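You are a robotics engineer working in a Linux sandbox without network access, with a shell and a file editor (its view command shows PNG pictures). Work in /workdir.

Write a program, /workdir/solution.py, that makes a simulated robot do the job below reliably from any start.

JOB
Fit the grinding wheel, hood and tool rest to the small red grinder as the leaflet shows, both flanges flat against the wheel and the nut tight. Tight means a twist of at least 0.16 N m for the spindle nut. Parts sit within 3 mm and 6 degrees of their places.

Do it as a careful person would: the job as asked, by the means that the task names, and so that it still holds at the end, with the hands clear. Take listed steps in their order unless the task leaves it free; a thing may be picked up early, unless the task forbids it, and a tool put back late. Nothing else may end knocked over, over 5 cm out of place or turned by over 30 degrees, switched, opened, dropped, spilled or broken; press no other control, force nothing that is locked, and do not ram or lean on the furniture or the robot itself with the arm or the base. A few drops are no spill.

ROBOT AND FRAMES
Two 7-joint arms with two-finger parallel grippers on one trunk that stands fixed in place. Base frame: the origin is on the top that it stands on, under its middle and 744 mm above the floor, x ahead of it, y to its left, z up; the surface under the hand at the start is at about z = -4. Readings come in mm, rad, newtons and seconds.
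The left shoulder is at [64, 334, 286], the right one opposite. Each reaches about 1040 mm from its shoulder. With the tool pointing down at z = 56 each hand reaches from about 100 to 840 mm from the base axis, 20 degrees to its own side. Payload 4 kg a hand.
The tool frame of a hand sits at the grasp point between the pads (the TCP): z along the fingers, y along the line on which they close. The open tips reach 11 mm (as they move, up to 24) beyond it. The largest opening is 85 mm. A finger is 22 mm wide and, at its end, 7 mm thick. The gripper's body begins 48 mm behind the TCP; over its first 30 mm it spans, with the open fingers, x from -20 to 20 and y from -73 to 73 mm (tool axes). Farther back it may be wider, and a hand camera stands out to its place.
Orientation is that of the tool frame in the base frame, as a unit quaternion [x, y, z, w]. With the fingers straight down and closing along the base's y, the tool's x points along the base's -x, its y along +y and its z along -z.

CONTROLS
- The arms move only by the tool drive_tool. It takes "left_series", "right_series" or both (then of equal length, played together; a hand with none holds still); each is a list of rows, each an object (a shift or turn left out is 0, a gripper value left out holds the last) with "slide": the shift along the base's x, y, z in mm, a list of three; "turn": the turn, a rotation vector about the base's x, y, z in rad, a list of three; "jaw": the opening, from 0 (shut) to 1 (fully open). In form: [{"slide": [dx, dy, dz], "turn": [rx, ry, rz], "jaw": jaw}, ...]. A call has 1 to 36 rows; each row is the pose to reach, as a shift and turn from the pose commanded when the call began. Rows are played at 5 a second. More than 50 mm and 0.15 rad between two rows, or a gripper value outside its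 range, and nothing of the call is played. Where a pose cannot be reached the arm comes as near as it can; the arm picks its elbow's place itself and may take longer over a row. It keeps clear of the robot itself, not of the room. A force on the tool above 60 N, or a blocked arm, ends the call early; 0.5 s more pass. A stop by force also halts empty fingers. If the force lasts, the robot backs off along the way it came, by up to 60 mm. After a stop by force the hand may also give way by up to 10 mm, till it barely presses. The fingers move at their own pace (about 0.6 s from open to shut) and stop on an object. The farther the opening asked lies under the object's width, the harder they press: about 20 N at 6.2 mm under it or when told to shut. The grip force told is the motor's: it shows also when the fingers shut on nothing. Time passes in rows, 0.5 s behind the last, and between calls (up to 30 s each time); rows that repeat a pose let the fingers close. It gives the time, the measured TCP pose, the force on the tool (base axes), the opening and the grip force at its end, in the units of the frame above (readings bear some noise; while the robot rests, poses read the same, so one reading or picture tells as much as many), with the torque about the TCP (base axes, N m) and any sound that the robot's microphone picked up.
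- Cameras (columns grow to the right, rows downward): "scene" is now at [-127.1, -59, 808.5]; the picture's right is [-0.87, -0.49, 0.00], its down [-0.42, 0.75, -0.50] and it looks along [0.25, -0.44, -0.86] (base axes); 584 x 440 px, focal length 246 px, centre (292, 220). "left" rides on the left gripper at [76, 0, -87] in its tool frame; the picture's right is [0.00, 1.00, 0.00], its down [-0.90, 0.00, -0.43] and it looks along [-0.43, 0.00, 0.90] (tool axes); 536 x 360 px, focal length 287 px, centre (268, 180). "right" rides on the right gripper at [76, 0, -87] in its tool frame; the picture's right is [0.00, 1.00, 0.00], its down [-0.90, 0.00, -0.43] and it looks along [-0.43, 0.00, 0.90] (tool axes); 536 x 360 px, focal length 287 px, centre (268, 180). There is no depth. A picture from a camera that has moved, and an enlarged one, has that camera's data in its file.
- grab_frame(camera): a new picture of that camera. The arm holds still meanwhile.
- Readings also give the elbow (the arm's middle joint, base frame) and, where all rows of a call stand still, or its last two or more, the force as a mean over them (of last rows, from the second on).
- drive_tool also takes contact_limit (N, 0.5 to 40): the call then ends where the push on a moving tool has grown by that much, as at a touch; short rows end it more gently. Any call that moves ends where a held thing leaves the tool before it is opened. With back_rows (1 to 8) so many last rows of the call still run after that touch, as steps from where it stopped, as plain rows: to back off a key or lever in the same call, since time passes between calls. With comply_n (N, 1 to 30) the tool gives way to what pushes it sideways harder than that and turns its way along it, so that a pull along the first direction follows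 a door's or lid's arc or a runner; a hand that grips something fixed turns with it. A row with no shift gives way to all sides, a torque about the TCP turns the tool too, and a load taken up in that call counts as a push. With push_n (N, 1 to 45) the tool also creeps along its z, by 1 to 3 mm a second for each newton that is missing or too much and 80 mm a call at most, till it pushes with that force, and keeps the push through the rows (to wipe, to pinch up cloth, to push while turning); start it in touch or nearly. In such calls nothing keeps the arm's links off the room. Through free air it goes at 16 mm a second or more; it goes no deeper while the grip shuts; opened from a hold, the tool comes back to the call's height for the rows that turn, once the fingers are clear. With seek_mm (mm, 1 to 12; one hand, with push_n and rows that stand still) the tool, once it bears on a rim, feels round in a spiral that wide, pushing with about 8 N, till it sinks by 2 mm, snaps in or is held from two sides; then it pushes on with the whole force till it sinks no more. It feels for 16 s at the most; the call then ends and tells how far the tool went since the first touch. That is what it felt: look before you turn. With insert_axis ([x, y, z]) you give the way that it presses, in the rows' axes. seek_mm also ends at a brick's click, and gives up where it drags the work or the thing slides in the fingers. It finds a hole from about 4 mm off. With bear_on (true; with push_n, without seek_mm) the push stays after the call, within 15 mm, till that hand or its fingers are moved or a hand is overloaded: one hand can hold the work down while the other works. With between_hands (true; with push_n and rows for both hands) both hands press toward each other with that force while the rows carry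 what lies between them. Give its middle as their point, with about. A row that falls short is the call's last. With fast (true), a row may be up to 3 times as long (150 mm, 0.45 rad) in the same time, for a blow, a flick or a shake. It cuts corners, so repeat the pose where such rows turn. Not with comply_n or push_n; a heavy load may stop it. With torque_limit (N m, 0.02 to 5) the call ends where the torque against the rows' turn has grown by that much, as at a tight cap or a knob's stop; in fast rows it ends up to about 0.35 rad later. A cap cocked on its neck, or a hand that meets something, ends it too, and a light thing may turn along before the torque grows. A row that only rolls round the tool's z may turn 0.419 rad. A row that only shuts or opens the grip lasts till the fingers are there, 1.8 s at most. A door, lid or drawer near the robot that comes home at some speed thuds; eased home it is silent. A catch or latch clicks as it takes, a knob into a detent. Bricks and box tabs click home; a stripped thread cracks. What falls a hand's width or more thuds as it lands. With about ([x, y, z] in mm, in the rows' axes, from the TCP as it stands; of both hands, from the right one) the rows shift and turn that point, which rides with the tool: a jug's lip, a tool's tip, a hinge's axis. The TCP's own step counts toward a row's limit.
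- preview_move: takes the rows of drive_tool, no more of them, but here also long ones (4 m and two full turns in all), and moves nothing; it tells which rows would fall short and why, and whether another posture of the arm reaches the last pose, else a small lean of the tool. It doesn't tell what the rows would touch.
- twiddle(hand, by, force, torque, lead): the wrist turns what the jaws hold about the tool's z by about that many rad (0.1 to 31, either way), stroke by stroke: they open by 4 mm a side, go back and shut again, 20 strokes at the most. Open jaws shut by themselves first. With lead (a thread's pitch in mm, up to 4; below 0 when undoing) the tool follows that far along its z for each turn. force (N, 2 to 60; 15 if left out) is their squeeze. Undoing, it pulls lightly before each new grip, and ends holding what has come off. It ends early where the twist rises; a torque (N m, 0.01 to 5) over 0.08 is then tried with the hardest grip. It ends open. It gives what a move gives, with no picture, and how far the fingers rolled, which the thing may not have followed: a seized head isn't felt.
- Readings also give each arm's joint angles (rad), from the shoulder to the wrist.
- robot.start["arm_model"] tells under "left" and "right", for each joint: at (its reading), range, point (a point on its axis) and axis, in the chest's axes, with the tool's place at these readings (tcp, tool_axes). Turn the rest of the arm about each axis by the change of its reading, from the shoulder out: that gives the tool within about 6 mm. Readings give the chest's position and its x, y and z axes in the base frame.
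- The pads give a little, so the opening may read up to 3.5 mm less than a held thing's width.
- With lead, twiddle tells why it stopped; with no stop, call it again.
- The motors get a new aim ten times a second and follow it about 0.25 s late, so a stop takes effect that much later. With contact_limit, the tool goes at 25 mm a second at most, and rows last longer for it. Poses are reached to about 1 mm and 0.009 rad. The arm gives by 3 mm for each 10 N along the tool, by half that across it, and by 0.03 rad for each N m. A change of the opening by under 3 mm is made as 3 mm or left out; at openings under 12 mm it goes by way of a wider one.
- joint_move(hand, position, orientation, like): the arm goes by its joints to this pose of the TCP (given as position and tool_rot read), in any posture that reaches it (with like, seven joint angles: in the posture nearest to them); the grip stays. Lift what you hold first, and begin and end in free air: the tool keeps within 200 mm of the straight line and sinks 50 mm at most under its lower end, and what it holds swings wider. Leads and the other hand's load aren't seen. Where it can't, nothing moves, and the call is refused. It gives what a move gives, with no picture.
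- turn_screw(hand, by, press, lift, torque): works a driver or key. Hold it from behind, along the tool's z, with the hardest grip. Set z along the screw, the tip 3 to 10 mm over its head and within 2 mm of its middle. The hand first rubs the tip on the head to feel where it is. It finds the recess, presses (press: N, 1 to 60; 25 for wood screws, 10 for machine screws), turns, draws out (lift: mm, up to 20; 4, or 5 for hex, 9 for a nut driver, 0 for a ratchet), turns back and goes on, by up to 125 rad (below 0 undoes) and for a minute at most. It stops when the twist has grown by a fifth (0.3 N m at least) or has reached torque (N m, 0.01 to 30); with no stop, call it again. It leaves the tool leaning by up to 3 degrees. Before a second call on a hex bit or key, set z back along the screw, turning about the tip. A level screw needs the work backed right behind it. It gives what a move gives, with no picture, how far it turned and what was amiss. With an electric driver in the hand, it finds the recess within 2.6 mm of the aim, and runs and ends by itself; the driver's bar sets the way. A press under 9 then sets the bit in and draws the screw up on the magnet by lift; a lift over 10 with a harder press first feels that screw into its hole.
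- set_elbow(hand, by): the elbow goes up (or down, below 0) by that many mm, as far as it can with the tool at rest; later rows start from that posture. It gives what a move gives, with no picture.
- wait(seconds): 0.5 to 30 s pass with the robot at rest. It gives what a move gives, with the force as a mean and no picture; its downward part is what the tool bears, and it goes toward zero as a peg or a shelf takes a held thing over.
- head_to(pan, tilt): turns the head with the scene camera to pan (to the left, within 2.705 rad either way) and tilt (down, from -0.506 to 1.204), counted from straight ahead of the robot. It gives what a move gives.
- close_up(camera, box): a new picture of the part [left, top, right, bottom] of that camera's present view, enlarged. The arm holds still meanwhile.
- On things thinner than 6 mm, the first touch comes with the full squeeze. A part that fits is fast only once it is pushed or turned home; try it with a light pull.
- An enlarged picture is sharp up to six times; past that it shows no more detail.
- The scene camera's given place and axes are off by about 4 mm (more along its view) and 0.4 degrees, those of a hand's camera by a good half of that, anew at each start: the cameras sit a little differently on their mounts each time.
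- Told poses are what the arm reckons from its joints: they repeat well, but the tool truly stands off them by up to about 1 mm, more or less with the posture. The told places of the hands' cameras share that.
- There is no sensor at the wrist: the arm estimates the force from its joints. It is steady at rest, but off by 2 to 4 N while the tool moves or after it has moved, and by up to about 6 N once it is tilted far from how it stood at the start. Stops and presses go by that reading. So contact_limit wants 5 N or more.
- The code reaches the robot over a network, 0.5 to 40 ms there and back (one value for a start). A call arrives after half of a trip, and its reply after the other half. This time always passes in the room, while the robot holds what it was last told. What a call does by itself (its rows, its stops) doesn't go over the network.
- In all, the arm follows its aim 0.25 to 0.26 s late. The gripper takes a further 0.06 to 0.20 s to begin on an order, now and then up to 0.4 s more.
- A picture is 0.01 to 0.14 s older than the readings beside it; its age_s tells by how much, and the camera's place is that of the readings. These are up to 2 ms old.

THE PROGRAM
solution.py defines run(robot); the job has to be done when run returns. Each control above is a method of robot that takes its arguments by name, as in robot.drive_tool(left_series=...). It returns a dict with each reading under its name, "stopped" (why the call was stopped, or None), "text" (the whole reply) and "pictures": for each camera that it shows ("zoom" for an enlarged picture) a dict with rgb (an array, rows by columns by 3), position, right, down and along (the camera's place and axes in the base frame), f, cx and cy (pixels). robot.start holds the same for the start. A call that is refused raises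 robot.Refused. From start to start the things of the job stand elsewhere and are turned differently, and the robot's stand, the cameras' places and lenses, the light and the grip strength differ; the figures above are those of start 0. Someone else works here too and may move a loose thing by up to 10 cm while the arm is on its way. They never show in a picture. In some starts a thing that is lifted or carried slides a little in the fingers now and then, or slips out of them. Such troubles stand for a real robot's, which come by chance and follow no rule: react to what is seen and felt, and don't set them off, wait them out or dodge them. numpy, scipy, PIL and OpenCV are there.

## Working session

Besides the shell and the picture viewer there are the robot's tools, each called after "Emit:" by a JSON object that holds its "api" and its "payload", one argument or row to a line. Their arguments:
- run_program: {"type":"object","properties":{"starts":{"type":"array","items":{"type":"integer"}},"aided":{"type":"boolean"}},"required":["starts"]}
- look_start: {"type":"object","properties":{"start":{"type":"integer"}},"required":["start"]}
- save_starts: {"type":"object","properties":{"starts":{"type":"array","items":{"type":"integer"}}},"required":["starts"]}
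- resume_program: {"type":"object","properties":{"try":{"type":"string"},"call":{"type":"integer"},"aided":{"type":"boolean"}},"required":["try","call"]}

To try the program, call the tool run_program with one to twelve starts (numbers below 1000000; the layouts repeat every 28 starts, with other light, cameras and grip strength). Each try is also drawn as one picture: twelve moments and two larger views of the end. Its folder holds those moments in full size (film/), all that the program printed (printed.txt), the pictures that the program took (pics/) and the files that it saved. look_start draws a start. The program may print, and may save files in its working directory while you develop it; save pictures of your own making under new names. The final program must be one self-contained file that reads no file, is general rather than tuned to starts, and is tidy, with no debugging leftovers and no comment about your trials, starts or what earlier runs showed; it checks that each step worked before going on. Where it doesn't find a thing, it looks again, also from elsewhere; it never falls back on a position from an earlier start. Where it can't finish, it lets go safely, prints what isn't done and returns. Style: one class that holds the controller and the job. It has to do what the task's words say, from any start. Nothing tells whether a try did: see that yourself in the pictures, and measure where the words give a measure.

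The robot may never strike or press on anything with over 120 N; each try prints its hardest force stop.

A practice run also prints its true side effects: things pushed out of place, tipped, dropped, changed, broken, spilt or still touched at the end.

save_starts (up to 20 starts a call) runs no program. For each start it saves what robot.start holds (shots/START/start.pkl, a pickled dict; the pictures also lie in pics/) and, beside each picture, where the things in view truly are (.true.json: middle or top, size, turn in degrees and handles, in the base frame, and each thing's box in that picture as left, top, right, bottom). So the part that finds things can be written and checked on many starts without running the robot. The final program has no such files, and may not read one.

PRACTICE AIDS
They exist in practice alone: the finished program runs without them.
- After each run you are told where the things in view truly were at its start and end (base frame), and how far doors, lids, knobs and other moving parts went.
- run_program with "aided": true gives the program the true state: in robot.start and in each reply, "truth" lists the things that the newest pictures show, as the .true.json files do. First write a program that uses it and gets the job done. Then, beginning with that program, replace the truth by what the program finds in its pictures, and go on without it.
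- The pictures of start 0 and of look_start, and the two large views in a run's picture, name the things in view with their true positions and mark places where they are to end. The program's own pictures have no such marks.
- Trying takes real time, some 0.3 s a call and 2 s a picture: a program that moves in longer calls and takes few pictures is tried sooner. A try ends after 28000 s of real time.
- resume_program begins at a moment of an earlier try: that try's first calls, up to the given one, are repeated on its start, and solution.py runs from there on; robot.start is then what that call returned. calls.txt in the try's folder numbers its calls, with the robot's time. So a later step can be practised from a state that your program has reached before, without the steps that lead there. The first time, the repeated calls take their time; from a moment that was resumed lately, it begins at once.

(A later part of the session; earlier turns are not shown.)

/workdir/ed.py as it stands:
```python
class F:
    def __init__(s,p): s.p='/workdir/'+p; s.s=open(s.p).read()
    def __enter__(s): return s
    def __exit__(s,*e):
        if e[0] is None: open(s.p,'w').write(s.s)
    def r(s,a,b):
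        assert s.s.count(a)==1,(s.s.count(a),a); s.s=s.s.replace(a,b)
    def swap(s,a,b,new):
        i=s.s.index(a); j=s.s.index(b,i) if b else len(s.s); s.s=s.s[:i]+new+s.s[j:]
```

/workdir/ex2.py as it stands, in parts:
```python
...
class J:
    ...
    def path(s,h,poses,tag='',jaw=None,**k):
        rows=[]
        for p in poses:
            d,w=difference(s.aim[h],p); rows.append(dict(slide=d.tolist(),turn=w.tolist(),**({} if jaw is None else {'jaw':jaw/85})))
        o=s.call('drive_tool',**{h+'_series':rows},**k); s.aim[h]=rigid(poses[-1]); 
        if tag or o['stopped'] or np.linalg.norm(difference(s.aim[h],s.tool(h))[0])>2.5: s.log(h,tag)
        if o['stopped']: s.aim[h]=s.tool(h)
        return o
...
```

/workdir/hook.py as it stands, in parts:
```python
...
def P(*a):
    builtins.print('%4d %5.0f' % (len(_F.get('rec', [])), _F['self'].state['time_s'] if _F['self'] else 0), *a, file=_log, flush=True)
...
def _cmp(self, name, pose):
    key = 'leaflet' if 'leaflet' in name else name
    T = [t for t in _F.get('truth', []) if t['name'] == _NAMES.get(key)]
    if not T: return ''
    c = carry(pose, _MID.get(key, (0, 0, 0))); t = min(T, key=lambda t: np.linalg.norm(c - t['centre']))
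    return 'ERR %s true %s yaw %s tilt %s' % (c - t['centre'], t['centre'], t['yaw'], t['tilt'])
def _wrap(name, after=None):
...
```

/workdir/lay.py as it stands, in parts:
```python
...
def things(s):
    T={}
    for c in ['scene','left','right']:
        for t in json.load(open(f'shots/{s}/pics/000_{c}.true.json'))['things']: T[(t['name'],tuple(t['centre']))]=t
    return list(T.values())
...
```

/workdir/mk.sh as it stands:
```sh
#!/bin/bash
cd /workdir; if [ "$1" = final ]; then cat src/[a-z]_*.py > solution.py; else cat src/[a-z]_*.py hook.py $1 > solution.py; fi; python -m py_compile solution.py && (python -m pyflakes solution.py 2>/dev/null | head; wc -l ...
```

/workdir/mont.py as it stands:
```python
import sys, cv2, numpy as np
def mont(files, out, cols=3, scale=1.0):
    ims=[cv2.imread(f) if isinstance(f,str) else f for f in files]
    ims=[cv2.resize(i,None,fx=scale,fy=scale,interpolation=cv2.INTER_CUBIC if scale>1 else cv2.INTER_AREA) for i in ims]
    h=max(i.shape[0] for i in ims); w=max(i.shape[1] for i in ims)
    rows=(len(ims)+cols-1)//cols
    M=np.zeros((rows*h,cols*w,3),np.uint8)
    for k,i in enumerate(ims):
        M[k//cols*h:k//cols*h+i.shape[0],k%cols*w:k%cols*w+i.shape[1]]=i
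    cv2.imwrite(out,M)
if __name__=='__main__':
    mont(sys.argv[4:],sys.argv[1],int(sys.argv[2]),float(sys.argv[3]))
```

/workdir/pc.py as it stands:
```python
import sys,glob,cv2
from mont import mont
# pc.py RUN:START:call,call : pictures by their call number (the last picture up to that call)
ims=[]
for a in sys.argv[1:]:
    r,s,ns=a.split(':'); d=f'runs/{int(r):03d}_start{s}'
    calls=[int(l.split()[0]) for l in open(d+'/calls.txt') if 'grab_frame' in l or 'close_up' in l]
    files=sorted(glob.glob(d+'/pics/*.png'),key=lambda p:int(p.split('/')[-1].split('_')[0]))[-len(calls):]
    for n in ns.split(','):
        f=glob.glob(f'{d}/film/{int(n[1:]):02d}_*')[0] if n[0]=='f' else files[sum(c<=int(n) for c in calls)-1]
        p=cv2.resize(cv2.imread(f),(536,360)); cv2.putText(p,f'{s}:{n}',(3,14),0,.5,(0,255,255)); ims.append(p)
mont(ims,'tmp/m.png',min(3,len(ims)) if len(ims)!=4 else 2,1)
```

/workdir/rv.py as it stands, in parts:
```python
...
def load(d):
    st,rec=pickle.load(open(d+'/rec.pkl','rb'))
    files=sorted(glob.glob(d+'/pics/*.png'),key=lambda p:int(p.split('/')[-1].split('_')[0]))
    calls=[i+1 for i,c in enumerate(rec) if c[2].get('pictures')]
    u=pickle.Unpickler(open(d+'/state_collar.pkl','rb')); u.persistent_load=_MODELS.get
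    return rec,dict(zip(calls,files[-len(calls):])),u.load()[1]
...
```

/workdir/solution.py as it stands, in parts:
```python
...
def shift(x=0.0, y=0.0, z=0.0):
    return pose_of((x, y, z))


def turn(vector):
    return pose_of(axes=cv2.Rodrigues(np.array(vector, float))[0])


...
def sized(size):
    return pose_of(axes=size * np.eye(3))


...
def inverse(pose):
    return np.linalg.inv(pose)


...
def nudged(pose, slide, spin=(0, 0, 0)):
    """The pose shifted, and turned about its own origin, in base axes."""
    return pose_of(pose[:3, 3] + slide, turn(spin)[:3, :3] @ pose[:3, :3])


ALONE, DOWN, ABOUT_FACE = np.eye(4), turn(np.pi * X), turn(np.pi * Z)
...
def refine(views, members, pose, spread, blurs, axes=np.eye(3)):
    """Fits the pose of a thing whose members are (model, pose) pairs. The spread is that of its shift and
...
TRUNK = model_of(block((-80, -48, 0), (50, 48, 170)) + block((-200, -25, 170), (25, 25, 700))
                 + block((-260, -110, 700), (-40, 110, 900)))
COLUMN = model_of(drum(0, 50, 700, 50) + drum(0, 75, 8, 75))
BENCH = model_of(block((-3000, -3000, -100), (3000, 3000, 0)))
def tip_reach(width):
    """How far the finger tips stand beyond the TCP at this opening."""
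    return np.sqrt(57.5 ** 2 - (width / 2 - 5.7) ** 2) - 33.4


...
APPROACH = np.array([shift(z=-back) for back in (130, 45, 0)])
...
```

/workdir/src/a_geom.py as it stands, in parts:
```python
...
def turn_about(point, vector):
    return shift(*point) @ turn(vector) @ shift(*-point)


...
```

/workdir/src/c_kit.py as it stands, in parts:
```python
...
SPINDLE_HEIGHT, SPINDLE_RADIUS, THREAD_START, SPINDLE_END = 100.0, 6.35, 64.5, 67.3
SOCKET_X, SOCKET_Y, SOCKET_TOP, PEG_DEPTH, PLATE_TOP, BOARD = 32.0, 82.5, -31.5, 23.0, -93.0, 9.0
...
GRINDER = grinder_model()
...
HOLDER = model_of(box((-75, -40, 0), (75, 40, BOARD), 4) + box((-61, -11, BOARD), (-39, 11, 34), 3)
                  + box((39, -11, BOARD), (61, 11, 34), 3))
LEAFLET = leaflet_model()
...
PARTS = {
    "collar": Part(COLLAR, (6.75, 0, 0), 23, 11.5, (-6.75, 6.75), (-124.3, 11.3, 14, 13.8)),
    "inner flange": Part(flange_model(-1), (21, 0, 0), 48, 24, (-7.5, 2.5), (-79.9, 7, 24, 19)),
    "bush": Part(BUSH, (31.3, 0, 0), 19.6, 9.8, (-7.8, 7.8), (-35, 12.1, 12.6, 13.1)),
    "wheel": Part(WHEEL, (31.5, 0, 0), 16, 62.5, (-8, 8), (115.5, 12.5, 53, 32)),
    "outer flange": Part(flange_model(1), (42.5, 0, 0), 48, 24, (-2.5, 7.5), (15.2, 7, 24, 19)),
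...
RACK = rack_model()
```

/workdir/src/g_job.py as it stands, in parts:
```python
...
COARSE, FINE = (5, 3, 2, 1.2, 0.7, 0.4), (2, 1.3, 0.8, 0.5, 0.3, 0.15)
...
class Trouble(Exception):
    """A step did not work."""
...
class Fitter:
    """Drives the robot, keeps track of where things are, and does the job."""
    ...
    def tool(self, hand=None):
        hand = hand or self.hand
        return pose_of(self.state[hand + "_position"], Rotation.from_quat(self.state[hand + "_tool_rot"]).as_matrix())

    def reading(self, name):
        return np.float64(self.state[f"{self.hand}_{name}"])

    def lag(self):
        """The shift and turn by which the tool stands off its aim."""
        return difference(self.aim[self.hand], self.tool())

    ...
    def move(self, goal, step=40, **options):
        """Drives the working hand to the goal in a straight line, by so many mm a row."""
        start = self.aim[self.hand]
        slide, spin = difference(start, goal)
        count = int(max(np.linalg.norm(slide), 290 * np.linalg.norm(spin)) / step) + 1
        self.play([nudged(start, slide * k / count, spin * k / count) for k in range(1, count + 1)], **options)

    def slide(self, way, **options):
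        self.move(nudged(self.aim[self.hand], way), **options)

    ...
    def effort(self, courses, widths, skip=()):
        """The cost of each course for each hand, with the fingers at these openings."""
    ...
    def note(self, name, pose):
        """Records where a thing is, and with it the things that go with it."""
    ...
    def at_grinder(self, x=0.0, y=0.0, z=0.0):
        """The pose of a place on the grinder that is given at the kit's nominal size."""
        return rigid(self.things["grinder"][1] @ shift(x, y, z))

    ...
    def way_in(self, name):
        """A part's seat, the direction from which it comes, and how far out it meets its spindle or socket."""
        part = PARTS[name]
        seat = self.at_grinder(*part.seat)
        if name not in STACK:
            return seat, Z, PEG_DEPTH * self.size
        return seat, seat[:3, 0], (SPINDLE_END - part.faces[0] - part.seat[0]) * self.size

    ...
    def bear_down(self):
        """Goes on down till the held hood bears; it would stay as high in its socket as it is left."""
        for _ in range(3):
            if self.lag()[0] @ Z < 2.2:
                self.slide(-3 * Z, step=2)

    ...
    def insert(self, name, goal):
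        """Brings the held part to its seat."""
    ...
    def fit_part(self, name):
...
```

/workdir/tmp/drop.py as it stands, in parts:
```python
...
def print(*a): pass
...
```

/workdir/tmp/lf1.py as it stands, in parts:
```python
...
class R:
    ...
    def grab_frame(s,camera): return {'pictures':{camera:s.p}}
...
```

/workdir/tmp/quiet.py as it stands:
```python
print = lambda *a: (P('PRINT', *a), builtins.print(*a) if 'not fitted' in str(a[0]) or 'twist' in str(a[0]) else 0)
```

```bash
cd /workdir && cat hook.py; python pc.py 82:277:483,485,494,495,503,535
```

```text
# ---- dev hook
import pickle, time, traceback, sys, builtins
_max = builtins.max
np.set_printoptions(suppress=True, precision=1, linewidth=200)
_log = open('log.txt', 'w'); _F = {'n': 0, 'self': None, 'last': None}
def P(*a):
    builtins.print('%4d %5.0f' % (len(_F.get('rec', [])), _F['self'].state['time_s'] if _F['self'] else 0), *a, file=_log, flush=True)
def _ps(T): return '%s y%.1f t%.1f k%.3f' % (T[:3, 3], np.degrees(heading(T)), np.degrees(np.arccos(rigid(T)[2, 2].clip(-1, 1))), np.linalg.norm(T[:3, 0]))
def _overlay(view, items, k=1.0):
    im = np.ascontiguousarray((255 * (view['rgb'][:, :, ::-1] / 255.) ** .8).astype(np.uint8))
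    for model, pose in items:
        f = probe(view, model, pose, .5)
        if not f: continue
        ok = (f['weights'] * (np.abs(f['offsets']) < max(1, .25 * f['zoom']))).max(1)
        for p, o in zip(f['pixels'], ok):
            cv2.circle(im, tuple(((p - .5) * 16).astype(int).tolist()), 14, (0, 255, 0) if o > .4 else (255, 0, 255), -1, cv2.LINE_AA, 4)
    return cv2.resize(im, (536, 360))
_fit = fit
def _ov(tag, S, extra=''):
    V = {}
    for v, m, p in S: V.setdefault(id(v['rgb']), (v, []))[1].append((m, p))
    _F['n'] += 1; counts = np.array([support(*e) for e in S])
    cv2.imwrite('o%03d_%s.jpg' % (_F['n'], tag.replace(' ', '')), np.hstack([_overlay(*x) for x in list(V.values())[-2:]]))
    P('  fit', _F['n'], tag, 'share %.2f' % share(counts), int(counts[:, 1].sum()), _ps(S[0][2]), 'f%d' % S[-1][0]['f'], extra)
def fit(scene, spread, blurs):
    values, counts = _fit(scene, spread, blurs)
    fr = sys._getframe(1)
    while fr.f_code.co_name not in vars(Fitter): fr = fr.f_back
    if fr.f_code.co_name in ('spot', 'measure_grinder'): _ov(fr.f_code.co_name + '_' + str(fr.f_locals.get('name', '')), scene(values))
    return values, counts
_best_of = best_of
def best_of(results):
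    r = _best_of(results); fr = sys._getframe(1); L = fr.f_locals; n = fr.f_code.co_name
    vs = {'sight': lambda: [L['zoom']], 'second_look': lambda: L['both'], 'measure_held': lambda: L['views'][1:]}.get(n)
    if vs:
        T = r[-1]; nm = L.get('name') or _F['self'].held.name
        _ov(n + '_' + nm, [(v, PARTS[nm].model, T) for v in vs()], 'min %.2f ' % r[1] + _cmp(0, nm, T) if n == 'second_look' else 'score %.2f' % r[0])
    return r
_search = search
def search(*a, **k):
    t = time.process_time(); r = _search(*a, **k); P('  search %.1fs' % (time.process_time() - t), ['%.2f' % s for s, _ in r[:5]]); return r
_NAMES = {'collar': 'spacer collar', 'inner flange': 'wheel flange', 'outer flange': 'wheel flange', 'bush': 'reducing bush', 'wheel': 'grinding wheel', 'nut': 'spindle nut', 'hood': 'wheel hood', 'tool rest': 'tool rest', 'rack': 'wheel rack', 'leaflet': 'leaflet', 'holder': 'peg holder'}
_MID = {'inner flange': (-2.5, 0, 0), 'outer flange': (2.5, 0, 0), 'hood': (0, 23.3, 9.7), 'tool rest': (0, 0, -24.1), 'rack': (0, 0, 16), 'leaflet': (0, 0, 132.5), 'holder': (0, 0, 17)}
def _cmp(self, name, pose):
    key = 'leaflet' if 'leaflet' in name else name
    T = [t for t in _F.get('truth', []) if t['name'] == _NAMES.get(key)]
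    if not T: return ''
    c = carry(pose, _MID.get(key, (0, 0, 0))); t = min(T, key=lambda t: np.linalg.norm(c - t['centre']))
    return 'ERR %s true %s yaw %s tilt %s' % (c - t['centre'], t['centre'], t['yaw'], t['tilt'])
def _wrap(name, after=None):
    f = getattr(Fitter, name, None)
    if f is None: return
    def g(self, *a, **k):
        _F['self'] = self
        try: r = f(self, *a, **k)
        except MISHAPS as e:
            if _F['last'] is not e: P('!!', name, e, traceback.format_exc() if isinstance(e, ValueError) else '')
            _F['last'] = e; raise
        if after: after(self, r, *a, **k)
        return r
    setattr(Fitter, name, g)
def _call(self, r, control, **k):
    _F.setdefault('rec', []).append((control, k, {a: ({c: {x: y for x, y in p.items() if x != 'rgb'} for c, p in b.items()} if a == 'pictures' else b) for a, b in r.items()}))
    if r.get('truth'):
        names = {t['name'] for t in r['truth']}
        _F['truth'] = [t for t in _F.get('truth', []) if t['name'] not in names or t['name'] == 'leaflet' and t not in r['truth']] + r['truth']
    ex = [l for l in r['text'].split('\n') if not l.startswith(('left', 'right', 'chest', 'head', 'time'))]
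    if ex and control in ('drive_tool', 'joint_move', 'wait'): P('  text', control, ex)
_wrap('call', _call)
_wrap('note', lambda s, r, name, pose: P('note', name, _ps(pose), _cmp(s, name, pose)))
_wrap('find_leaflets', lambda s, r, *a: [P('note leaflet 0', _ps(p), _cmp(s, n, p)) for n, (_, p) in s.things.items() if 'leaflet' in n])
_wrap('by_joints', lambda s, r, g, j: P('  jm', s.hand, sys._getframe(2).f_code.co_name, g[:3, 3], j, s.reading('joint angles') * JOINT_SIGNS[s.hand]))
_wrap('travel', lambda s, r, c, *a, **k: P('  travel', s.hand, c[0][:3, 3], 'tilt %.2f' % np.arccos(-c[0][2, 2].clip(-1, 1)), s.reading('joint angles') * JOINT_SIGNS[s.hand], 'plan', s.posture(c)))
_tilt = lambda T: np.degrees(np.arccos(-T[2, 2].clip(-1, 1)))
_wrap('plan', lambda s, r, n: P('PLAN', n, r.hand, 'final' if r.final else 'REGRASP ' + _ps(r.goal), 'w%.0f c%.1f' % r.grasp[1:], 'tips', carry(r.grasp.tool, (0, 0, tip_reach(r.grasp.width))), 'z', r.grasp.tool[:3, 2], 'x', r.grasp.tool[:3, 0], 'tilts %.0f %.0f' % (_tilt(r.start @ r.grasp.tool), _tilt(r.goal @ r.grasp.tool))))
_wrap('sight', lambda s, r, n, *a, **k: P('sight', n, _ps(r), _cmp(s, n, r)))
_wrap('close_look', lambda s, r, n, v, m: _ov('close_' + n, [(r[1], PARTS[n].model, r[2][0])], 'res %.2f ' % r[0] + _cmp(s, n, r[2][0])))
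_wrap('inspect', lambda s, r, n: P('OFF', n, '%.1f %.3f' % tuple(s.off_seat(n)), (inverse(s.way_in(n)[0]) @ s.things[n][1])[:3, 3]))
_wrap('measure_held', lambda s, r: P('held', s.held[0], s.held[1][:3, 3], _cmp(s, s.held[0], s.tool() @ s.held[1]), 'G', _ps(s.things['grinder'][1])))
def _pushed(s, r, home, *a):
    R = s.at_grinder()[:3, :3]; P('push', r, difference(home, s.tool())[0] @ R, 'F', s.reading('contact_force') @ R, _cmp(s, s.held[0], s.tool() @ s.held[1]))
_wrap('push_home', _pushed); _wrap('ease_on_wheel', _pushed)
_wrap('feel_spindle', lambda s, r: P('feel %.1f' % r, s.reading('contact_force'), s.lag()[0]))
_wrap('start_thread', lambda s, r, w: P('thread', r, '%.1f' % (s.lag()[0] @ w)))
_th = Fitter.thumb_nut
def _th2(s, stroke, press):
    log = []; c = s.call
    def call(control, **k):
        r = c(control, **k); A = s.tool()[:3, :3]
        log.append('%s' % np.round(s.reading('contact_force') @ A).astype(int)); return r
    s.call = call
    try: r = _th(s, stroke, press)
    finally: del s.call
    P('THUMB %.2f' % r, 'press', press, ''.join(log)); _F.setdefault('tw', []).append('%.2f' % r); return r
Fitter.thumb_nut = _th2
_wrap('tighten', lambda s, r: P('TWISTS', *_F.pop('tw', [])))
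for _n in ('take', 'insert', 'find', 'locate', 'set_down', 'let_go', 'advance', 'measure_grinder', 'recover'): _wrap(_n)
def _pic(s, v, *a, **k):
    if _F.get('keep'): _F.setdefault('views', []).append((len(_F['rec']), {k: (cv2.imencode('.png', x.astype(np.uint8))[1] if k == 'rgb' else x) for k, x in v.items() if k != 'tone'}, _F.get('truth'), s.size, s.bench))
_wrap('picture', _pic)
_MODELS = dict({n: p.model for n, p in PARTS.items()}, G=GRINDER, R=RACK, H=HOLDER, B=BENCH, T=TRUNK, C=COLUMN, L=LEAFLET)
def _save(self, tag):
    d = {k: v for k, v in vars(self).items() if k not in ('robot', 'state')}; d['held'] = d['held'] and tuple(d['held'])
    with open('state_%s.pkl' % tag.replace(' ', ''), 'wb') as f:
        p = pickle.Pickler(f); p.persistent_id = lambda o: next((n for n, m in _MODELS.items() if o is m), None); p.dump((len(_F['rec']), d))
def _load(f):
    u = pickle.Unpickler(f); u.persistent_load = _MODELS.get; return u.load()
def _case(name):
    f = getattr(Fitter, name)
    def g(self, *a, **k):
        d = {k: (dict(v) if isinstance(v, dict) else v) for k, v in vars(self).items() if k not in ('robot', 'bare')}; d['held'] = d['held'] and tuple(d['held']); d['state'].pop('pictures', 0)
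        _F.setdefault('cases', []).append((name, len(_F['rec']), d, a)); return f(self, *a, **k)
    setattr(Fitter, name, g)
for _n in ('measure_held', 'inspect', 'plan'): _case(_n)
_fp0 = Fitter.fit_part
def _fp1(self, name): _save(self, name); return _fp0(self, name)
Fitter.fit_part = _fp1
_run = run
def run(robot):
    t = time.process_time()
    try: _run(robot)
    except Exception:
        P(traceback.format_exc()); builtins.print(traceback.format_exc()[-100:])
    P('cpu %.0f' % (time.process_time() - t))
    if _F.get('cases'):
        with open('cases.pkl', 'wb') as f:
            p = pickle.Pickler(f); p.persistent_id = lambda o: next((n for n, m in _MODELS.items() if o is m), None); p.dump(_F['cases'])
    pickle.dump(({a: ({c: {x: y for x, y in p.items() if x != 'rgb'} for c, p in b.items()} if a == 'pictures' else b) for a, b in robot.start.items()}, _F.get('rec')), open('rec.pkl', 'wb'))
_F['keep'] = True
```

View /workdir/tmp/m.png

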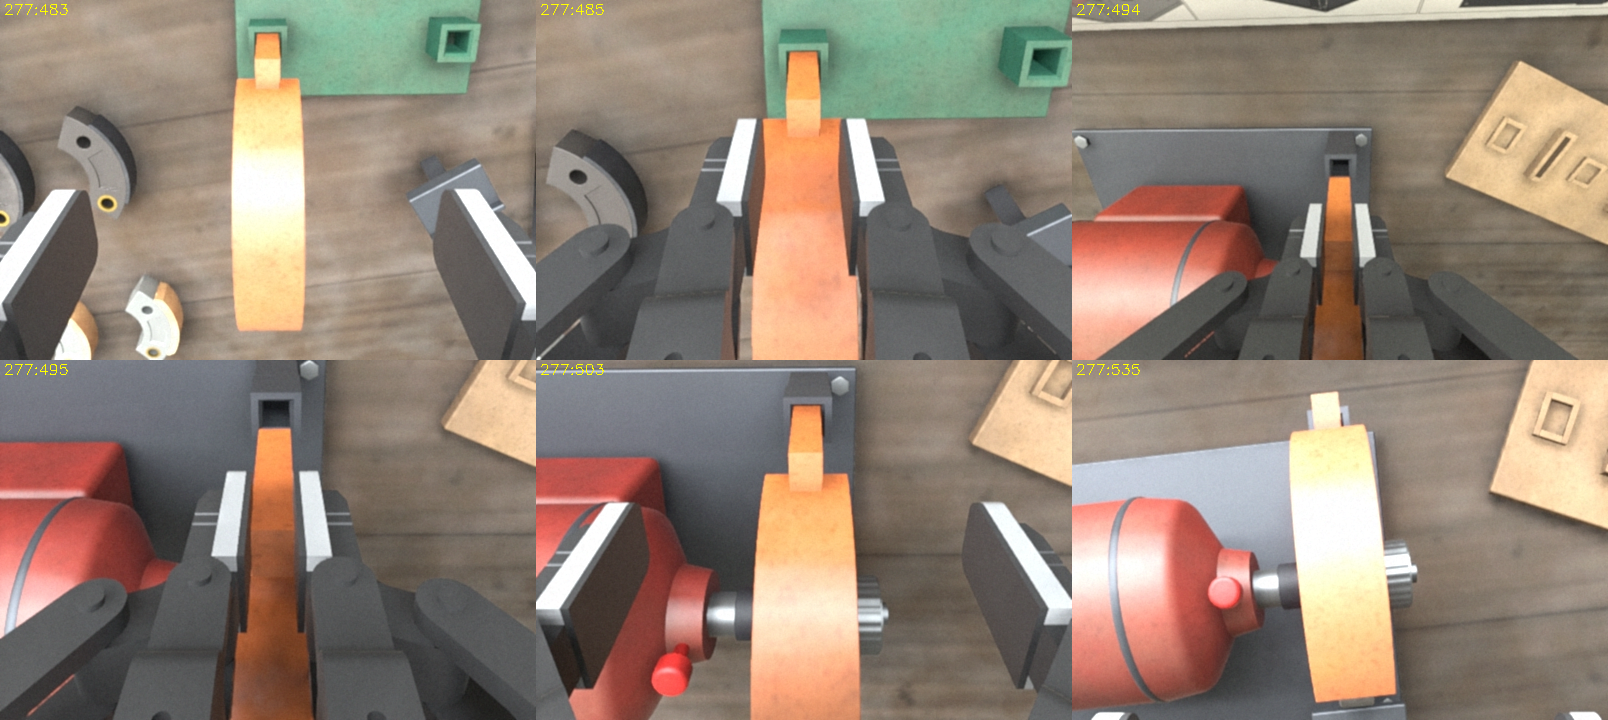

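```bash
cd /workdir && ./mk.sh tmp/quiet.py && cat runs/082_start280/printed.txt; awk '{print $1,$2,$4}' runs/082_start280/calls.txt | sed -n 290,345p | tr '\n' ';'; ls runs/082_start280/film
```

```text
1964 solution.py
the collar has slipped
the nut has slipped
the nut is not to be found; not fitted: nut, hood, tool rest
290 421.7 close_up;291 423.6 drive_tool;292 424.4 set_elbow;293 430.2 drive_tool;294 430.9 drive_tool;295 430.9 grab_frame;296 430.9 close_up;297 433.4 drive_tool;298 434.2 set_elbow;299 437.3 drive_tool;300 438.8 drive_tool;301 438.8 grab_frame;302 440.1 close_up;303 441.2 close_up;304 442.2 close_up;305 443.3 close_up;306 444.4 close_up;307 445.5 close_up;308 447.5 drive_tool;309 448.3 set_elbow;310 453.8 drive_tool;311 454.5 drive_tool;312 454.5 grab_frame;313 454.6 close_up;314 457.0 drive_tool;315 457.8 set_elbow;316 458.9 drive_tool;317 459.7 drive_tool;318 459.7 grab_frame;319 459.7 close_up;320 462.2 drive_tool;321 463.0 set_elbow;322 470.7 drive_tool;323 472.4 drive_tool;324 473.1 drive_tool;325 473.2 grab_frame;326 474.6 close_up;327 475.7 close_up;328 476.8 close_up;329 477.9 close_up;330 479.1 close_up;331 480.2 close_up;332 482.2 drive_tool;333 483.1 set_elbow;334 485.3 drive_tool;335 486.0 drive_tool;336 486.0 grab_frame;337 486.0 close_up;338 488.6 drive_tool;339 489.4 set_elbow;340 497.1 drive_tool;341 499.6 drive_tool;342 500.3 drive_tool;343 500.4 grab_frame;344 501.8 close_up;345 502.7 close_up;00_0s.png
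01_38s.png
02_66s.png
03_106s.png
04_164s.png
05_208s.png
06_295s.png
07_367s.png
08_504s.png
09_704s.png
10_785s.png
11_900s.png
```

Emit:
{"api": "run_program", "payload": {
  "starts": [277,280],
  "aided": true
}}

```text
start 277: the program ran to its end; ended at 943 s after 649 calls; force stops 0; side effects: none; picture: runs/083_start277/film.png
truly, at the start (base frame, mm): spacer collar middle [435.0, -714.0, 12.0], turned -18.0 degrees; wheel flange middle [422.0, -754.0, 24.0], turned 162.0 degrees; reducing bush middle [408.0, -800.0, 10.0], turned -18.0 degrees; grinding wheel middle [363.0, -942.0, 63.0], turned -18.0 degrees; wheel flange middle [392.0, -849.0, 24.0], turned -18.0 degrees; tool rest middle [359.0, -262.0, 20.0], turned -61.0 degrees; wheel hood middle [399.0, -150.0, 62.0], turned -93.0 degrees; spindle nut middle [380.0, -890.0, 17.0], turned -18.0 degrees; burnt clutch shoe middle [379.0, -33.0, 1.0], turned -77.0 degrees; peg holder middle [457.0, -208.0, 8.0], turned -93.0 degrees; burnt clutch shoe middle [371.0, 42.0, 1.0], turned -84.0 degrees; relined clutch shoe middle [364.0, 115.0, 1.0], turned -97.0 degrees; relined clutch shoe middle [235.0, -50.0, 1.0], turned -88.0 degrees; relined clutch shoe middle [227.0, 25.0, 1.0], turned -79.0 degrees; knurled nut middle [366.0, 188.0, -3.0], turned -84.0 degrees; leaflet middle [544.0, 297.0, 133.0], turned -84.0 degrees
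truly, at the end (base frame, mm): spacer collar middle [330.0, -557.0, 90.0], turned 6.0 degrees; grinding wheel middle [332.0, -582.0, 89.0], turned 6.0 degrees; tool rest middle [251.0, -590.0, 65.0], turned -84.0 degrees; wheel hood middle [353.0, -579.0, 97.0], turned -84.0 degrees; spindle nut middle [335.0, -606.0, 90.0], turned 6.0 degrees; leaflet middle [610.0, -553.0, 133.0], turned -83.0 degrees; wheel rack middle [398.0, -833.0, 7.0], turned -108.0 degrees

start 280: the program ran to its end; ended at 922 s after 602 calls; force stops 0; side effects: none; picture: runs/083_start280/film.png
truly, at the start (base frame, mm): wheel flange middle [112.0, -633.0, 28.0], turned 147.0 degrees; grinding wheel middle [9.0, -794.0, 66.0], turned -33.0 degrees; wheel flange middle [60.0, -714.0, 28.0], turned -33.0 degrees; tool rest middle [340.0, -304.0, 24.0], turned 15.0 degrees; wheel hood middle [125.0, -164.0, 65.0], turned -79.0 degrees; spindle nut middle [38.0, -749.0, 21.0], turned -33.0 degrees; leaflet middle [504.0, -497.0, 126.0], turned -100.0 degrees; burnt clutch shoe middle [369.0, 4.0, 6.0], turned -88.0 degrees; burnt clutch shoe middle [375.0, 79.0, 6.0], turned -95.0 degrees; relined clutch shoe middle [382.0, 152.0, 5.0], turned -108.0 degrees; leaflet middle [593.0, 297.0, 126.0], turned -95.0 degrees
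truly, at the end (base frame, mm): spacer collar middle [221.0, -499.0, 92.0], turned -5.0 degrees; grinding wheel middle [219.0, -524.0, 91.0], turned -5.0 degrees; tool rest middle [140.0, -517.0, 68.0], turned -95.0 degrees; wheel hood middle [240.0, -525.0, 99.0], turned -95.0 degrees; spindle nut middle [217.0, -548.0, 93.0], turned 175.0 degrees; leaflet middle [504.0, -497.0, 126.0], turned -100.0 degrees; wheel rack middle [69.0, -700.0, 11.0], turned -123.0 degrees; peg holder middle [194.0, -205.0, 12.0], turned -78.0 degrees
```

```bash
cd /workdir && ./mk.sh final >/dev/null; grep -n "PRINT\|!!" runs/083_start277/log.txt runs/083_start280/log.txt | cut -c1-200; grep -A14 "PLAN hood" runs/083_start277/log.txt | grep -v "  fit\|search" | sed 's/  */ /g' | cut -c1-220; echo; grep -h "sight hood" runs/0[6-8]*/log.txt | grep "true" | awk '{print}' | wc -l
```

```text
runs/083_start277/log.txt:248: 574   774 !! sight the tool rest is not where it should be 
runs/083_start277/log.txt:249: 574   774 PRINT the tool rest is not where it should be
runs/083_start280/log.txt:174: 228   315 !! take the nut has slipped 
runs/083_start280/log.txt:175: 228   315 PRINT the nut has slipped
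runs/083_start280/log.txt:281: 530   778 !! sight the tool rest is not where it should be 
runs/083_start280/log.txt:282: 530   778 PRINT the tool rest is not where it should be
 542 731 PLAN hood right final w12 c0.4 tips [ 0. 88.1 -3. ] z [ 0. -0. -1.] x [0. 1. 0.] tilts 3 0
 546 739 travel right [ 457. -153.9 206.9] tilt 0.05 [ 0.1 0.4 0.5 1.7 -0.3 1. 0.7] plan [ 0.4 0.4 -0. 1.7 -0. 1. 0.5]
 547 739 sight hood [ 377. -148.8 52.5] y-93.0 t3.0 k0.995 ERR [0.6 0. 1.3] true [399.0, -150.0, 62.0] yaw -93.0 tilt 3
 549 740 sight hood [ 376.9 -148.9 52.7] y-93.1 t3.4 k0.995 ERR [ 0.5 -0.1 1.6] true [399.0, -150.0, 62.0] yaw -93.0 tilt 3
 557 756 travel right [ 418.8 -572.3 158.8] tilt 0.00 [-0.8 0.5 0.3 1.8 -0.2 0.9 -0.5] plan [-0.6 0.5 -0. 1.8 -0. 0.9 -0.7]
 559 756 held hood [-87.2 0.1 20.6] ERR [0.4 0.2 1.7] true [354.0, -579.0, 146.0] yaw -84.0 tilt 0 G [ 328.3 -550.1 90.3] y-84.1 t0.0 k0.995
 562 762 push True [-0.4 0.6 1.9] F [-0.6 1.2 11.4] ERR [ 1.1 -0. 2.8] true [354.0, -579.0, 99.0] yaw -84.0 tilt 1
 567 767 sight hood [ 331.1 -581.4 89.2] y-84.1 t2.0 k0.995 ERR [ 0.8 -0.1 2.7] true [353.0, -579.0, 97.0] yaw -84.0 tilt 2
 567 767 OFF hood 0.9 0.035 [-0.4 -0.4 -1. ]
 567 767 note hood [ 331.5 -581.8 90.3] y-84.1 t0.0 k0.995 ERR [ 1.6 -0.4 2.9] true [353.0, -579.0, 97.0] yaw -84.0 tilt 2
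 567 767 PLAN tool rest right final w48 c0.2 tips [ 0. 0. -15.] z [ 0. -0. -1.] x [0. 1. 0.] tilts 0 0

350
```

```bash
cd /workdir && ls *.py; awk '{print $1,$2,$4}' runs/082_start280/calls.txt | sed -n 255,292p | tr '\n' ';'; head -c 600 runs/082_start280/calls.txt
```

```text
base.py
bz.py
dev.py
ed.py
ev.py
ex1.py
ex2.py
fitfing.py
fitgr.py
fithd.py
fitrk.py
hook.py
lay.py
mh.py
mont.py
ov.py
pc.py
pv.py
rc.py
replay.py
rs.py
rv.py
show.py
sl.py
solution.py
t.py
t2.py
tab.py
tr.py
tw.py
tw2.py
255 381.3 drive_tool;256 381.3 close_up;257 383.0 drive_tool;258 383.1 close_up;259 383.9 drive_tool;260 386.2 drive_tool;261 387.8 drive_tool;262 389.3 drive_tool;263 390.2 drive_tool;264 391.1 set_elbow;265 395.3 drive_tool;266 396.0 drive_tool;267 396.9 drive_tool;268 398.5 drive_tool;269 399.4 drive_tool;270 400.2 set_elbow;271 401.3 drive_tool;272 402.0 drive_tool;273 402.1 grab_frame;274 403.5 close_up;275 404.5 close_up;276 405.6 close_up;277 406.6 close_up;278 407.8 close_up;279 408.9 close_up;280 410.9 drive_tool;281 411.8 set_elbow;282 414.1 drive_tool;283 414.8 drive_tool;284 414.8 grab_frame;285 416.4 close_up;286 417.5 close_up;287 418.5 close_up;288 419.5 close_up;289 420.6 close_up;290 421.7 close_up;291 423.6 drive_tool;292 424.4 set_elbow;1 1.1 s drive_tool
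2 1.1 s close_up
3 2.7 s drive_tool
4 2.7 s grab_frame
5 10.8 s joint_move
6 11.9 s drive_tool
7 11.9 s close_up
8 13.4 s drive_tool
9 13.5 s grab_frame
10 21.1 s joint_move
11 22.8 s head_to
12 22.8 s grab_frame
13 24.8 s close_up
14 24.8 s close_up
15 26.3 s head_to
16 26.4 s grab_frame
17 28.5 s close_up
18 32.1 s joint_move
19 32.9 s drive_tool
20 33.7 s set_elbow
21 36.8 s drive_tool
22 37.6 s drive_tool
23 37.6 s grab_frame
24 39.7 s close_up
25 40.6 s drive_tool
26 41.5 s set_elbow
27 43.0 s drive_tool
28 43.7 s drive_tool
29 43.7 s grab_frame
30 43.7 s close_up
31 44
```

```bash
cd /workdir && cat > tmp/probe1.py <<'EOF'
import numpy as np
def show(tag, r):
    T=[(t['name'],t['centre'],t['yaw'],t['tilt']) for t in r.get('truth',[]) if t['name'] in ('wheel hood','grinding wheel')]
    print(tag, r.get('right_position'), r.get('right_tool_rot'), r.get('right_contact_force'), r.get('right_torque'), r.get('right_gripper_width'), T)
def run(robot):
    show('start', robot.start)
    r=robot.grab_frame(camera='right'); show('pic', r)
    for k in range(4):
        r=robot.drive_tool(right_series=[{'slide':[0,0,-1.5]}]); show('down',r)
        r=robot.grab_frame(camera='right'); show('pic', r)
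EOF
cp tmp/probe1.py solution.py
```

```text
(no output)
```

Emit:
{"api": "resume_program", "payload": {
  "try": "082_start277",
  "call": 498,
  "aided": true
}}

```text
start 277: the program ran to its end; ended at 700 s after 9 calls; force stops 0; side effects: wf hood is still touched; picture: runs/084_start277/film.png
truly, at the start (base frame, mm): spacer collar middle [435.0, -714.0, 12.0], turned -18.0 degrees; wheel flange middle [422.0, -754.0, 24.0], turned 162.0 degrees; reducing bush middle [408.0, -800.0, 10.0], turned -18.0 degrees; grinding wheel middle [363.0, -942.0, 63.0], turned -18.0 degrees; wheel flange middle [392.0, -849.0, 24.0], turned -18.0 degrees; tool rest middle [359.0, -262.0, 20.0], turned -61.0 degrees; wheel hood middle [399.0, -150.0, 62.0], turned -93.0 degrees; spindle nut middle [380.0, -890.0, 17.0], turned -18.0 degrees; burnt clutch shoe middle [379.0, -33.0, 1.0], turned -77.0 degrees; peg holder middle [457.0, -208.0, 8.0], turned -93.0 degrees; burnt clutch shoe middle [371.0, 42.0, 1.0], turned -84.0 degrees; relined clutch shoe middle [364.0, 115.0, 1.0], turned -97.0 degrees; relined clutch shoe middle [235.0, -50.0, 1.0], turned -88.0 degrees; relined clutch shoe middle [227.0, 25.0, 1.0], turned -79.0 degrees; knurled nut middle [366.0, 188.0, -3.0], turned -84.0 degrees; leaflet middle [544.0, 297.0, 133.0], turned -84.0 degrees
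truly, at the end (base frame, mm): wheel flange middle [331.0, -569.0, 90.0], turned -174.0 degrees; grinding wheel middle [332.0, -582.0, 89.0], turned 6.0 degrees; tool rest middle [359.0, -262.0, 20.0], turned -61.0 degrees; wheel hood middle [351.0, -579.0, 108.0], turned -84.0 degrees; leaflet middle [610.0, -553.0, 133.0], turned -83.0 degrees; wheel rack middle [398.0, -833.0, 7.0], turned -108.0 degrees; peg holder middle [457.0, -208.0, 8.0], turned -93.0 degrees
start [413.1, -573.6, 131.5] [0.997, 0.047, 0.056, -0.006] [-2.3, -2.8, 2.1] [0.4, 0.14, 0.1] 12.0 [('grinding wheel', [332.0, -582.0, 89.0], 6.0, 90), ('wheel hood', [350.0, -579.0, 113.0], -84.0, 5)]
pic None None None None None [('wheel hood', [350.0, -579.0, 113.0], -84.0, 5)]
down [413.3, -573.7, 130.0] [0.997, 0.048, 0.055, -0.007] [-3.1, -1.8, 1.8] [0.25, 0.12, 0.14] 12.0 [('wheel hood', [351.0, -579.0, 112.0], -84.0, 5)]
pic None None None None None [('wheel hood', [351.0, -579.0, 112.0], -84.0, 5)]
down [413.6, -573.4, 128.2] [0.997, 0.048, 0.055, -0.007] [-3.3, -1.9, 2.2] [0.27, 0.06, 0.16] 12.0 [('wheel hood', [351.0, -579.0, 110.0], -84.0, 4)]
pic None None None None None [('wheel hood', [351.0, -579.0, 110.0], -84.0, 4)]
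down [413.7, -573.4, 126.9] [0.997, 0.048, 0.056, -0.006] [-2.1, -2.6, 1.5] [0.28, 0.08, 0.17] 12.0 [('wheel hood', [351.0, -579.0, 109.0], -84.0, 4)]
pic None None None None None [('wheel hood', [351.0, -579.0, 109.0], -84.0, 4)]
down [413.6, -573.4, 125.8] [0.997, 0.048, 0.057, -0.007] [-0.5, -1.9, 0.1] [0.3, 0.06, 0.21] 12.0 [('wheel hood', [351.0, -579.0, 108.0], -84.0, 4)]
pic None None None None None [('wheel hood', [351.0, -579.0, 108.0], -84.0, 4)]
```

```bash
cd /workdir && wc -l runs/084_start277/calls.txt; tail -22 runs/084_start277/calls.txt; sed -n 488,503p runs/082_start277/calls.txt; diff <(head -498 runs/084_start277/calls.txt) <(head -498 runs/082_start277/calls.txt) | head
```

```text
507 runs/084_start277/calls.txt
486 675.3 s drive_tool
487 677.6 s drive_tool
488 678.7 s drive_tool
489 680.0 s drive_tool
490 681.4 s drive_tool
491 682.8 s set_elbow
492 689.8 s drive_tool
493 690.5 s drive_tool
494 690.5 s grab_frame
495 690.5 s close_up
496 693.0 s drive_tool
497 696.2 s drive_tool
498 697.4 s drive_tool
499 697.4 s grab_frame
500 698.1 s drive_tool
501 698.1 s grab_frame
502 698.8 s drive_tool
503 698.9 s grab_frame
504 699.6 s drive_tool
505 699.6 s grab_frame
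506 700.4 s drive_tool
507 700.4 s grab_frame
488 685.5 s drive_tool
489 686.8 s drive_tool
490 688.1 s drive_tool
491 689.0 s set_elbow
492 696.2 s drive_tool
493 696.9 s drive_tool
494 696.9 s grab_frame
495 697.0 s close_up
496 699.4 s drive_tool
497 703.5 s drive_tool
498 704.6 s drive_tool
499 705.3 s drive_tool
500 706.3 s drive_tool
501 707.8 s drive_tool
502 709.1 s drive_tool
503 709.1 s close_up
19,498c19,498
< 19 32.3 s joint_move
< 20 33.2 s drive_tool
< 21 34.0 s set_elbow
< 22 36.3 s drive_tool
< 23 37.0 s drive_tool
< 24 37.1 s grab_frame
< 25 39.4 s close_up
< 26 40.2 s drive_tool
< 27 41.1 s set_elbow
```

```bash
cd /workdir && ./mk.sh final >/dev/null; cat > tmp/tp.py <<'EOF'
import sys,json,glob,numpy as np
np.set_printoptions(suppress=True,precision=3)
from scipy.spatial.transform import Rotation as R
d=sys.argv[1]
def cam(f):
    j=json.load(open(f)); return j
def T(j):
    M=np.eye(4); M[:3,:3]=R.from_matrix(np.column_stack([j['right'],j['down'],j['along']])).as_matrix(); M[:3,3]=j['position']; return M
calls=[int(l.split()[0]) for l in open(d+'/calls.txt') if 'grab_frame' in l or 'close_up' in l]
files=sorted(glob.glob(d+'/pics/*.json'),key=lambda p:int(p.split('/')[-1].split('_')[0]))
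files=[f for f in files if 'true' not in f][-len(calls):]
L=np.eye(4); L[:3,3]=[76,0,-87]; a=np.arctan2(.43,.9); L[:3,:3]=np.column_stack([[0,1,0],[-np.cos(a),0,-np.sin(a)],[-np.sin(a),0,np.cos(a)]])
for c,f in zip(calls,files):
    if c>=int(sys.argv[2]) and c<=int(sys.argv[3]):
        t=T(cam(f))@np.linalg.inv(L); print(c,f.split('/')[-1],t[:3,3].round(1),'z',t[:3,2],'x',t[:3,0])
EOF
cat runs/082_start277/pics/543_zoom.json; echo; python tmp/tp.py runs/082_start277 478 540; python tmp/tp.py runs/083_start277 545 570; python tmp/tp.py runs/077_start256 0 1000 | tail -14
```

```text
{"position": [494.8, -565.6, 246.9], "right": [0.0969, -0.9952, -0.0087], "down": [-0.901, -0.0915, 0.4243], "along": [-0.423, -0.0333, -0.9055], "f": 456.8, "cx": 275.2, "cy": 73.3, "age_s": 0.025}
478 525_zoom.json [ 303.4 -626.4  139.1] z [ 0.531  0.254 -0.808] x [ 0.207 -0.964 -0.167]
483 530_zoom.json [ 457.3 -152.8  207.5] z [ 0.052 -0.    -0.999] x [ 0.997 -0.062  0.052]
485 532_zoom.json [ 461.6 -152.5  122.8] z [ 0.056 -0.005 -0.998] x [ 0.997 -0.062  0.056]
494 542_right.json [ 419.7 -572.1  159.2] z [ 0.007  0.009 -1.   ] x [0.995 0.097 0.008]
495 543_zoom.json [ 419.7 -572.1  159.3] z [ 0.007  0.009 -1.   ] x [0.995 0.097 0.008]
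503 551_zoom.json [ 410.4 -574.1  162.8] z [ 0.107  0.021 -0.994] x [0.99  0.095 0.108]
508 556_zoom.json [ 359.5 -262.7  183.5] z [ 0.007  0.003 -1.   ] x [0.875 0.484 0.007]
510 558_zoom.json [ 360.5 -260.1   98.1] z [-0.01  -0.001 -1.   ] x [ 0.875  0.484 -0.009]
519 568_right.json [ 248.7 -589.5  142.2] z [ 0.004  0.007 -1.   ] x [0.995 0.095 0.005]
520 569_zoom.json [ 248.7 -589.5  142.3] z [ 0.004  0.007 -1.   ] x [0.995 0.095 0.005]
528 577_zoom.json [ 249.2 -590.4  142.3] z [ 0.025  0.005 -1.   ] x [0.995 0.096 0.025]
533 582_right.json [ 291.5 -584.3  264.1] z [ 0.358  0.004 -0.934] x [ 0.934 -0.003  0.358]
535 584_zoom.json [ 291.5 -584.3  264. ] z [ 0.358  0.004 -0.934] x [ 0.934 -0.003  0.358]
547 596_zoom.json [ 456.9 -153.3  207.2] z [ 0.05   0.003 -0.999] x [ 0.997 -0.054  0.05 ]
549 598_zoom.json [ 461.  -151.9  123.4] z [ 0.05  -0.005 -0.999] x [ 0.997 -0.053  0.05 ]
558 607_right.json [ 418.6 -571.4  159.1] z [ 0.005 -0.003 -1.   ] x [0.995 0.103 0.004]
559 608_zoom.json [ 418.6 -571.4  159.1] z [ 0.005 -0.003 -1.   ] x [0.995 0.103 0.004]
567 616_zoom.json [ 418.8 -570.8  158.3] z [ 0.004 -0.011 -1.   ] x [0.995 0.103 0.003]
455 500_zoom.json [283.8  81.6 114.6] z [ 0.26   0.398 -0.88 ] x [ 0.128 -0.917 -0.377]
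471 516_zoom.json [272.1  64.2 154. ] z [ 0.265  0.392 -0.881] x [ 0.13 -0.92 -0.37]
476 522_zoom.json [421.7 450.2 216.9] z [ 0.032  0.006 -0.999] x [0.999 0.01  0.032]
478 524_zoom.json [422.7 450.  132.3] z [ 0.038  0.007 -0.999] x [0.999 0.009 0.038]
487 533_left.json [377.6 118.4 171. ] z [ 0.001  0.001 -1.   ] x [1.    0.01  0.001]
488 534_zoom.json [377.6 118.4 171. ] z [ 0.001  0.001 -1.   ] x [1.    0.01  0.001]
496 542_zoom.json [370.2 117.  172.8] z [ 0.072  0.003 -0.997] x [0.997 0.011 0.072]
501 548_zoom.json [309.7 497.5 184.7] z [-0.002  0.005 -1.   ] x [-0.774 -0.633 -0.002]
503 550_zoom.json [310.4 497.9  98. ] z [-0.005 -0.006 -1.   ] x [-0.78  -0.626  0.007]
512 559_left.json [201.4 116.2 148.1] z [-0.004  0.005 -1.   ] x [-1.    -0.013  0.004]
513 560_zoom.json [201.4 116.2 148.1] z [-0.004  0.005 -1.   ] x [-1.    -0.013  0.004]
521 569_zoom.json [203.6 115.  144.1] z [-0.002  0.006 -1.   ] x [-1.    -0.012  0.002]
526 574_left.json [327.1 114.5 276.1] z [-0.361  0.001 -0.933] x [-0.933  0.001  0.361]
528 576_zoom.json [327.  114.5 276.1] z [-0.361  0.    -0.933] x [-0.933  0.001  0.361]
```

```bash
cd /workdir && cat > tmp/e1.py <<'EOF'
import sys; sys.path.insert(0,'.')
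from ed import F
with F('src/g_job.py') as f:
    f.r('''        pose = nudged(pose, self.feel_spindle() * Z)
        self.note("grinder", refine(views, [(GRINDER, ALONE)], pose, (3, 3, 0, 0, 0, 0.03, 0.02), FINE)[1])

    def feel_spindle(self):
        """Touches the spindle with shut fingers, and tells how much higher it is than it seemed."""
        top = self.at_grinder(40, 0, SPINDLE_RADIUS)
''','''        rise = self.feel(self.at_grinder(40, 0, SPINDLE_RADIUS), 7, 6)
        if abs(rise) > 6:
            raise Trouble("the spindle is not where it seemed to be")
        pose = nudged(pose, rise * Z)
        self.note("grinder", refine(views, [(GRINDER, ALONE)], pose, (3, 3, 0, 0, 0, 0.03, 0.02), FINE)[1])

    def feel(self, top, margin, force):
        """Presses shut fingers on a thing's top from margin mm above, and tells how much higher it is than given."""
''')
    f.r('''        self.move(nudged(touching, 7 * Z))
        self.slide(-18 * Z, step=2, contact_limit=6)
        rise = self.tool()[2, 3] - touching[2, 3]
        self.move(above)
        if abs(rise) > 6:
            raise Trouble("the spindle is not where it seemed to be")
        return rise
''','''        self.move(nudged(touching, margin * Z))
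        self.move(nudged(touching, -11 * Z), step=2, contact_limit=force)
        rise = self.tool()[2, 3] - touching[2, 3]
        self.move(above)
        return rise
''')
    f.r('''    def bear_down(self):
        """Goes on down till the held hood bears; it would stay as high in its socket as it is left."""
        for _ in range(3):
            if self.lag()[0] @ Z < 2.2:
                self.slide(-3 * Z, step=2)
''','''    def press_hood(self):
        """The hood's peg jams in its socket when it leans, so it is pressed down and its height is felt."""
        if self.feel(self.at_grinder(SOCKET_X, SOCKET_Y + 3, PEG_TOP), 16, 15) > 3:
            raise Trouble("the hood does not go down in its socket")
''')
    f.r('''            if name == "hood":
                self.bear_down()
''','')
    f.r('''        self.note(name, self.way_in(name)[0] @ sized(self.size))
        return True
''','''        self.note(name, self.way_in(name)[0] @ sized(self.size))
        if name == "hood":
            self.press_hood()
        return True
''')
    f.r('''        self.fit_part("hood")

''','''        self.fit_part("hood")
        self.slide(100 * Z)

''')
with F('src/c_kit.py') as f:
    f.r('''SOCKET_X, SOCKET_Y, SOCKET_TOP, PEG_DEPTH, PLATE_TOP, BOARD = 32.0, 82.5, -31.5, 23.0, -93.0, 9.0''',
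        '''SOCKET_X, SOCKET_Y, SOCKET_TOP, PEG_DEPTH, PEG_TOP, PLATE_TOP, BOARD = 32.0, 82.5, -31.5, 23.0, 13.0, -93.0, 9.0''')
    f.r('(6, SOCKET_Y + 6, 13), 3)','(6, SOCKET_Y + 6, PEG_TOP), 3)')
with F('hook.py') as f:
    f.r("_wrap('feel_spindle', lambda s, r: P('feel %.1f' % r, s.reading('contact_force'), s.lag()[0]))",
        "_wrap('feel', lambda s, r, t, m, f: P('FEEL', f, '%.1f' % r, s.hand, 'size %.3f' % s.size, (inverse(t) @ s.tool())[:3, 0], _cmp(s, 'hood', s.things['hood'][1]) if 'hood' in s.things else ''))")
EOF
python tmp/e1.py && ./mk.sh final && cat > tmp/reach.py <<'EOF'
import sys,glob,pickle; sys.path.insert(0,'.')
from solution import *
M=dict({n:p.model for n,p in PARTS.items()},G=GRINDER,R=RACK,H=HOLDER,B=BENCH,T=TRUNK,C=COLUMN,L=LEAFLET)
res={}
for f in sorted(glob.glob('runs/0[6-8]*/state_toolrest.pkl')):
    try:
        u=pickle.Unpickler(open(f,'rb')); u.persistent_load=M.get; n,d=u.load()
    except Exception as e: continue
    s=Fitter.__new__(Fitter); vars(s).update(d)
    top=s.at_grinder(SOCKET_X,SOCKET_Y+3,PEG_TOP)
    tools=[top@turn(a*Z)@DOWN@shift(z=-tip_reach(0)) for a in np.arange(8)*np.pi/4]
    c=s.effort(shift(z=5)@[t@APPROACH[1:] for t in tools],[0])
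    h,k=np.unravel_index(c.argmin(),c.shape)
    up=s.effort([[shift(z=145)@tools[k]]],[0])[h,0]
    res.setdefault(int(f.split('start')[1].split('/')[0])%28,[]).append('%.1f/%.1f(%d%d)'%(c.min(),up,h,k))
for k in sorted(res): print(k,*res[k])
EOF
python tmp/reach.py
```

```text
1832 solution.py
0 0.0/0.0(00) 0.0/0.0(00) 0.0/0.0(00)
1 0.0/0.0(00)
2 0.0/0.0(00) 0.0/0.0(00)
3 0.0/0.0(00) 0.0/0.0(00)
4 0.0/0.0(00) 0.0/0.0(04)
5 0.0/0.0(04) 0.0/0.0(04)
6 0.0/0.0(00) 0.0/0.0(00)
7 0.0/0.0(00)
8 0.0/0.0(00)
9 0.0/0.0(02)
10 0.0/0.0(00)
11 0.0/0.0(00) 0.0/0.0(00)
12 0.0/0.0(02) 0.0/0.0(02)
13 0.0/0.0(06) 0.0/0.0(00)
14 0.0/0.0(00) 0.0/0.0(00)
15 0.0/0.0(00)
16 0.0/0.0(00)
17 0.0/0.0(02)
18 0.0/0.0(04) 0.0/0.0(06)
19 0.0/0.0(00) 0.0/0.0(00)
20 0.0/0.0(00) 0.0/0.0(00)
21 0.0/0.0(06)
22 0.0/0.0(00)
23 0.0/0.0(00)
24 0.0/0.0(00) 0.0/0.0(06) 0.0/0.0(00)
25 0.0/0.0(00) 0.0/0.0(04) 0.0/0.0(00)
26 0.0/0.0(04) 0.0/0.0(02)
27 0.0/0.0(04) 0.0/0.0(00)
```

```bash
cd /workdir && cat > tmp/wedge.py <<'EOF'
print = lambda *a: (P('PRINT', *a), builtins.print(*a) if 'not fitted' in str(a[0]) or 'twist' in str(a[0]) else 0)
_mh = Fitter.measure_held
def _mh2(s):
    _mh(s)
    if s.held.name == 'hood' and not _F.get('wedged'):
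        _F['wedged'] = 1
        s.held = s.held._replace(pose=s.held.pose @ turn_about(np.array([0, SOCKET_Y, 5.]), -0.11 * X) @ shift(z=-4))
Fitter.measure_held = _mh2
EOF
./mk.sh tmp/wedge.py
```

```text
1971 solution.py
```

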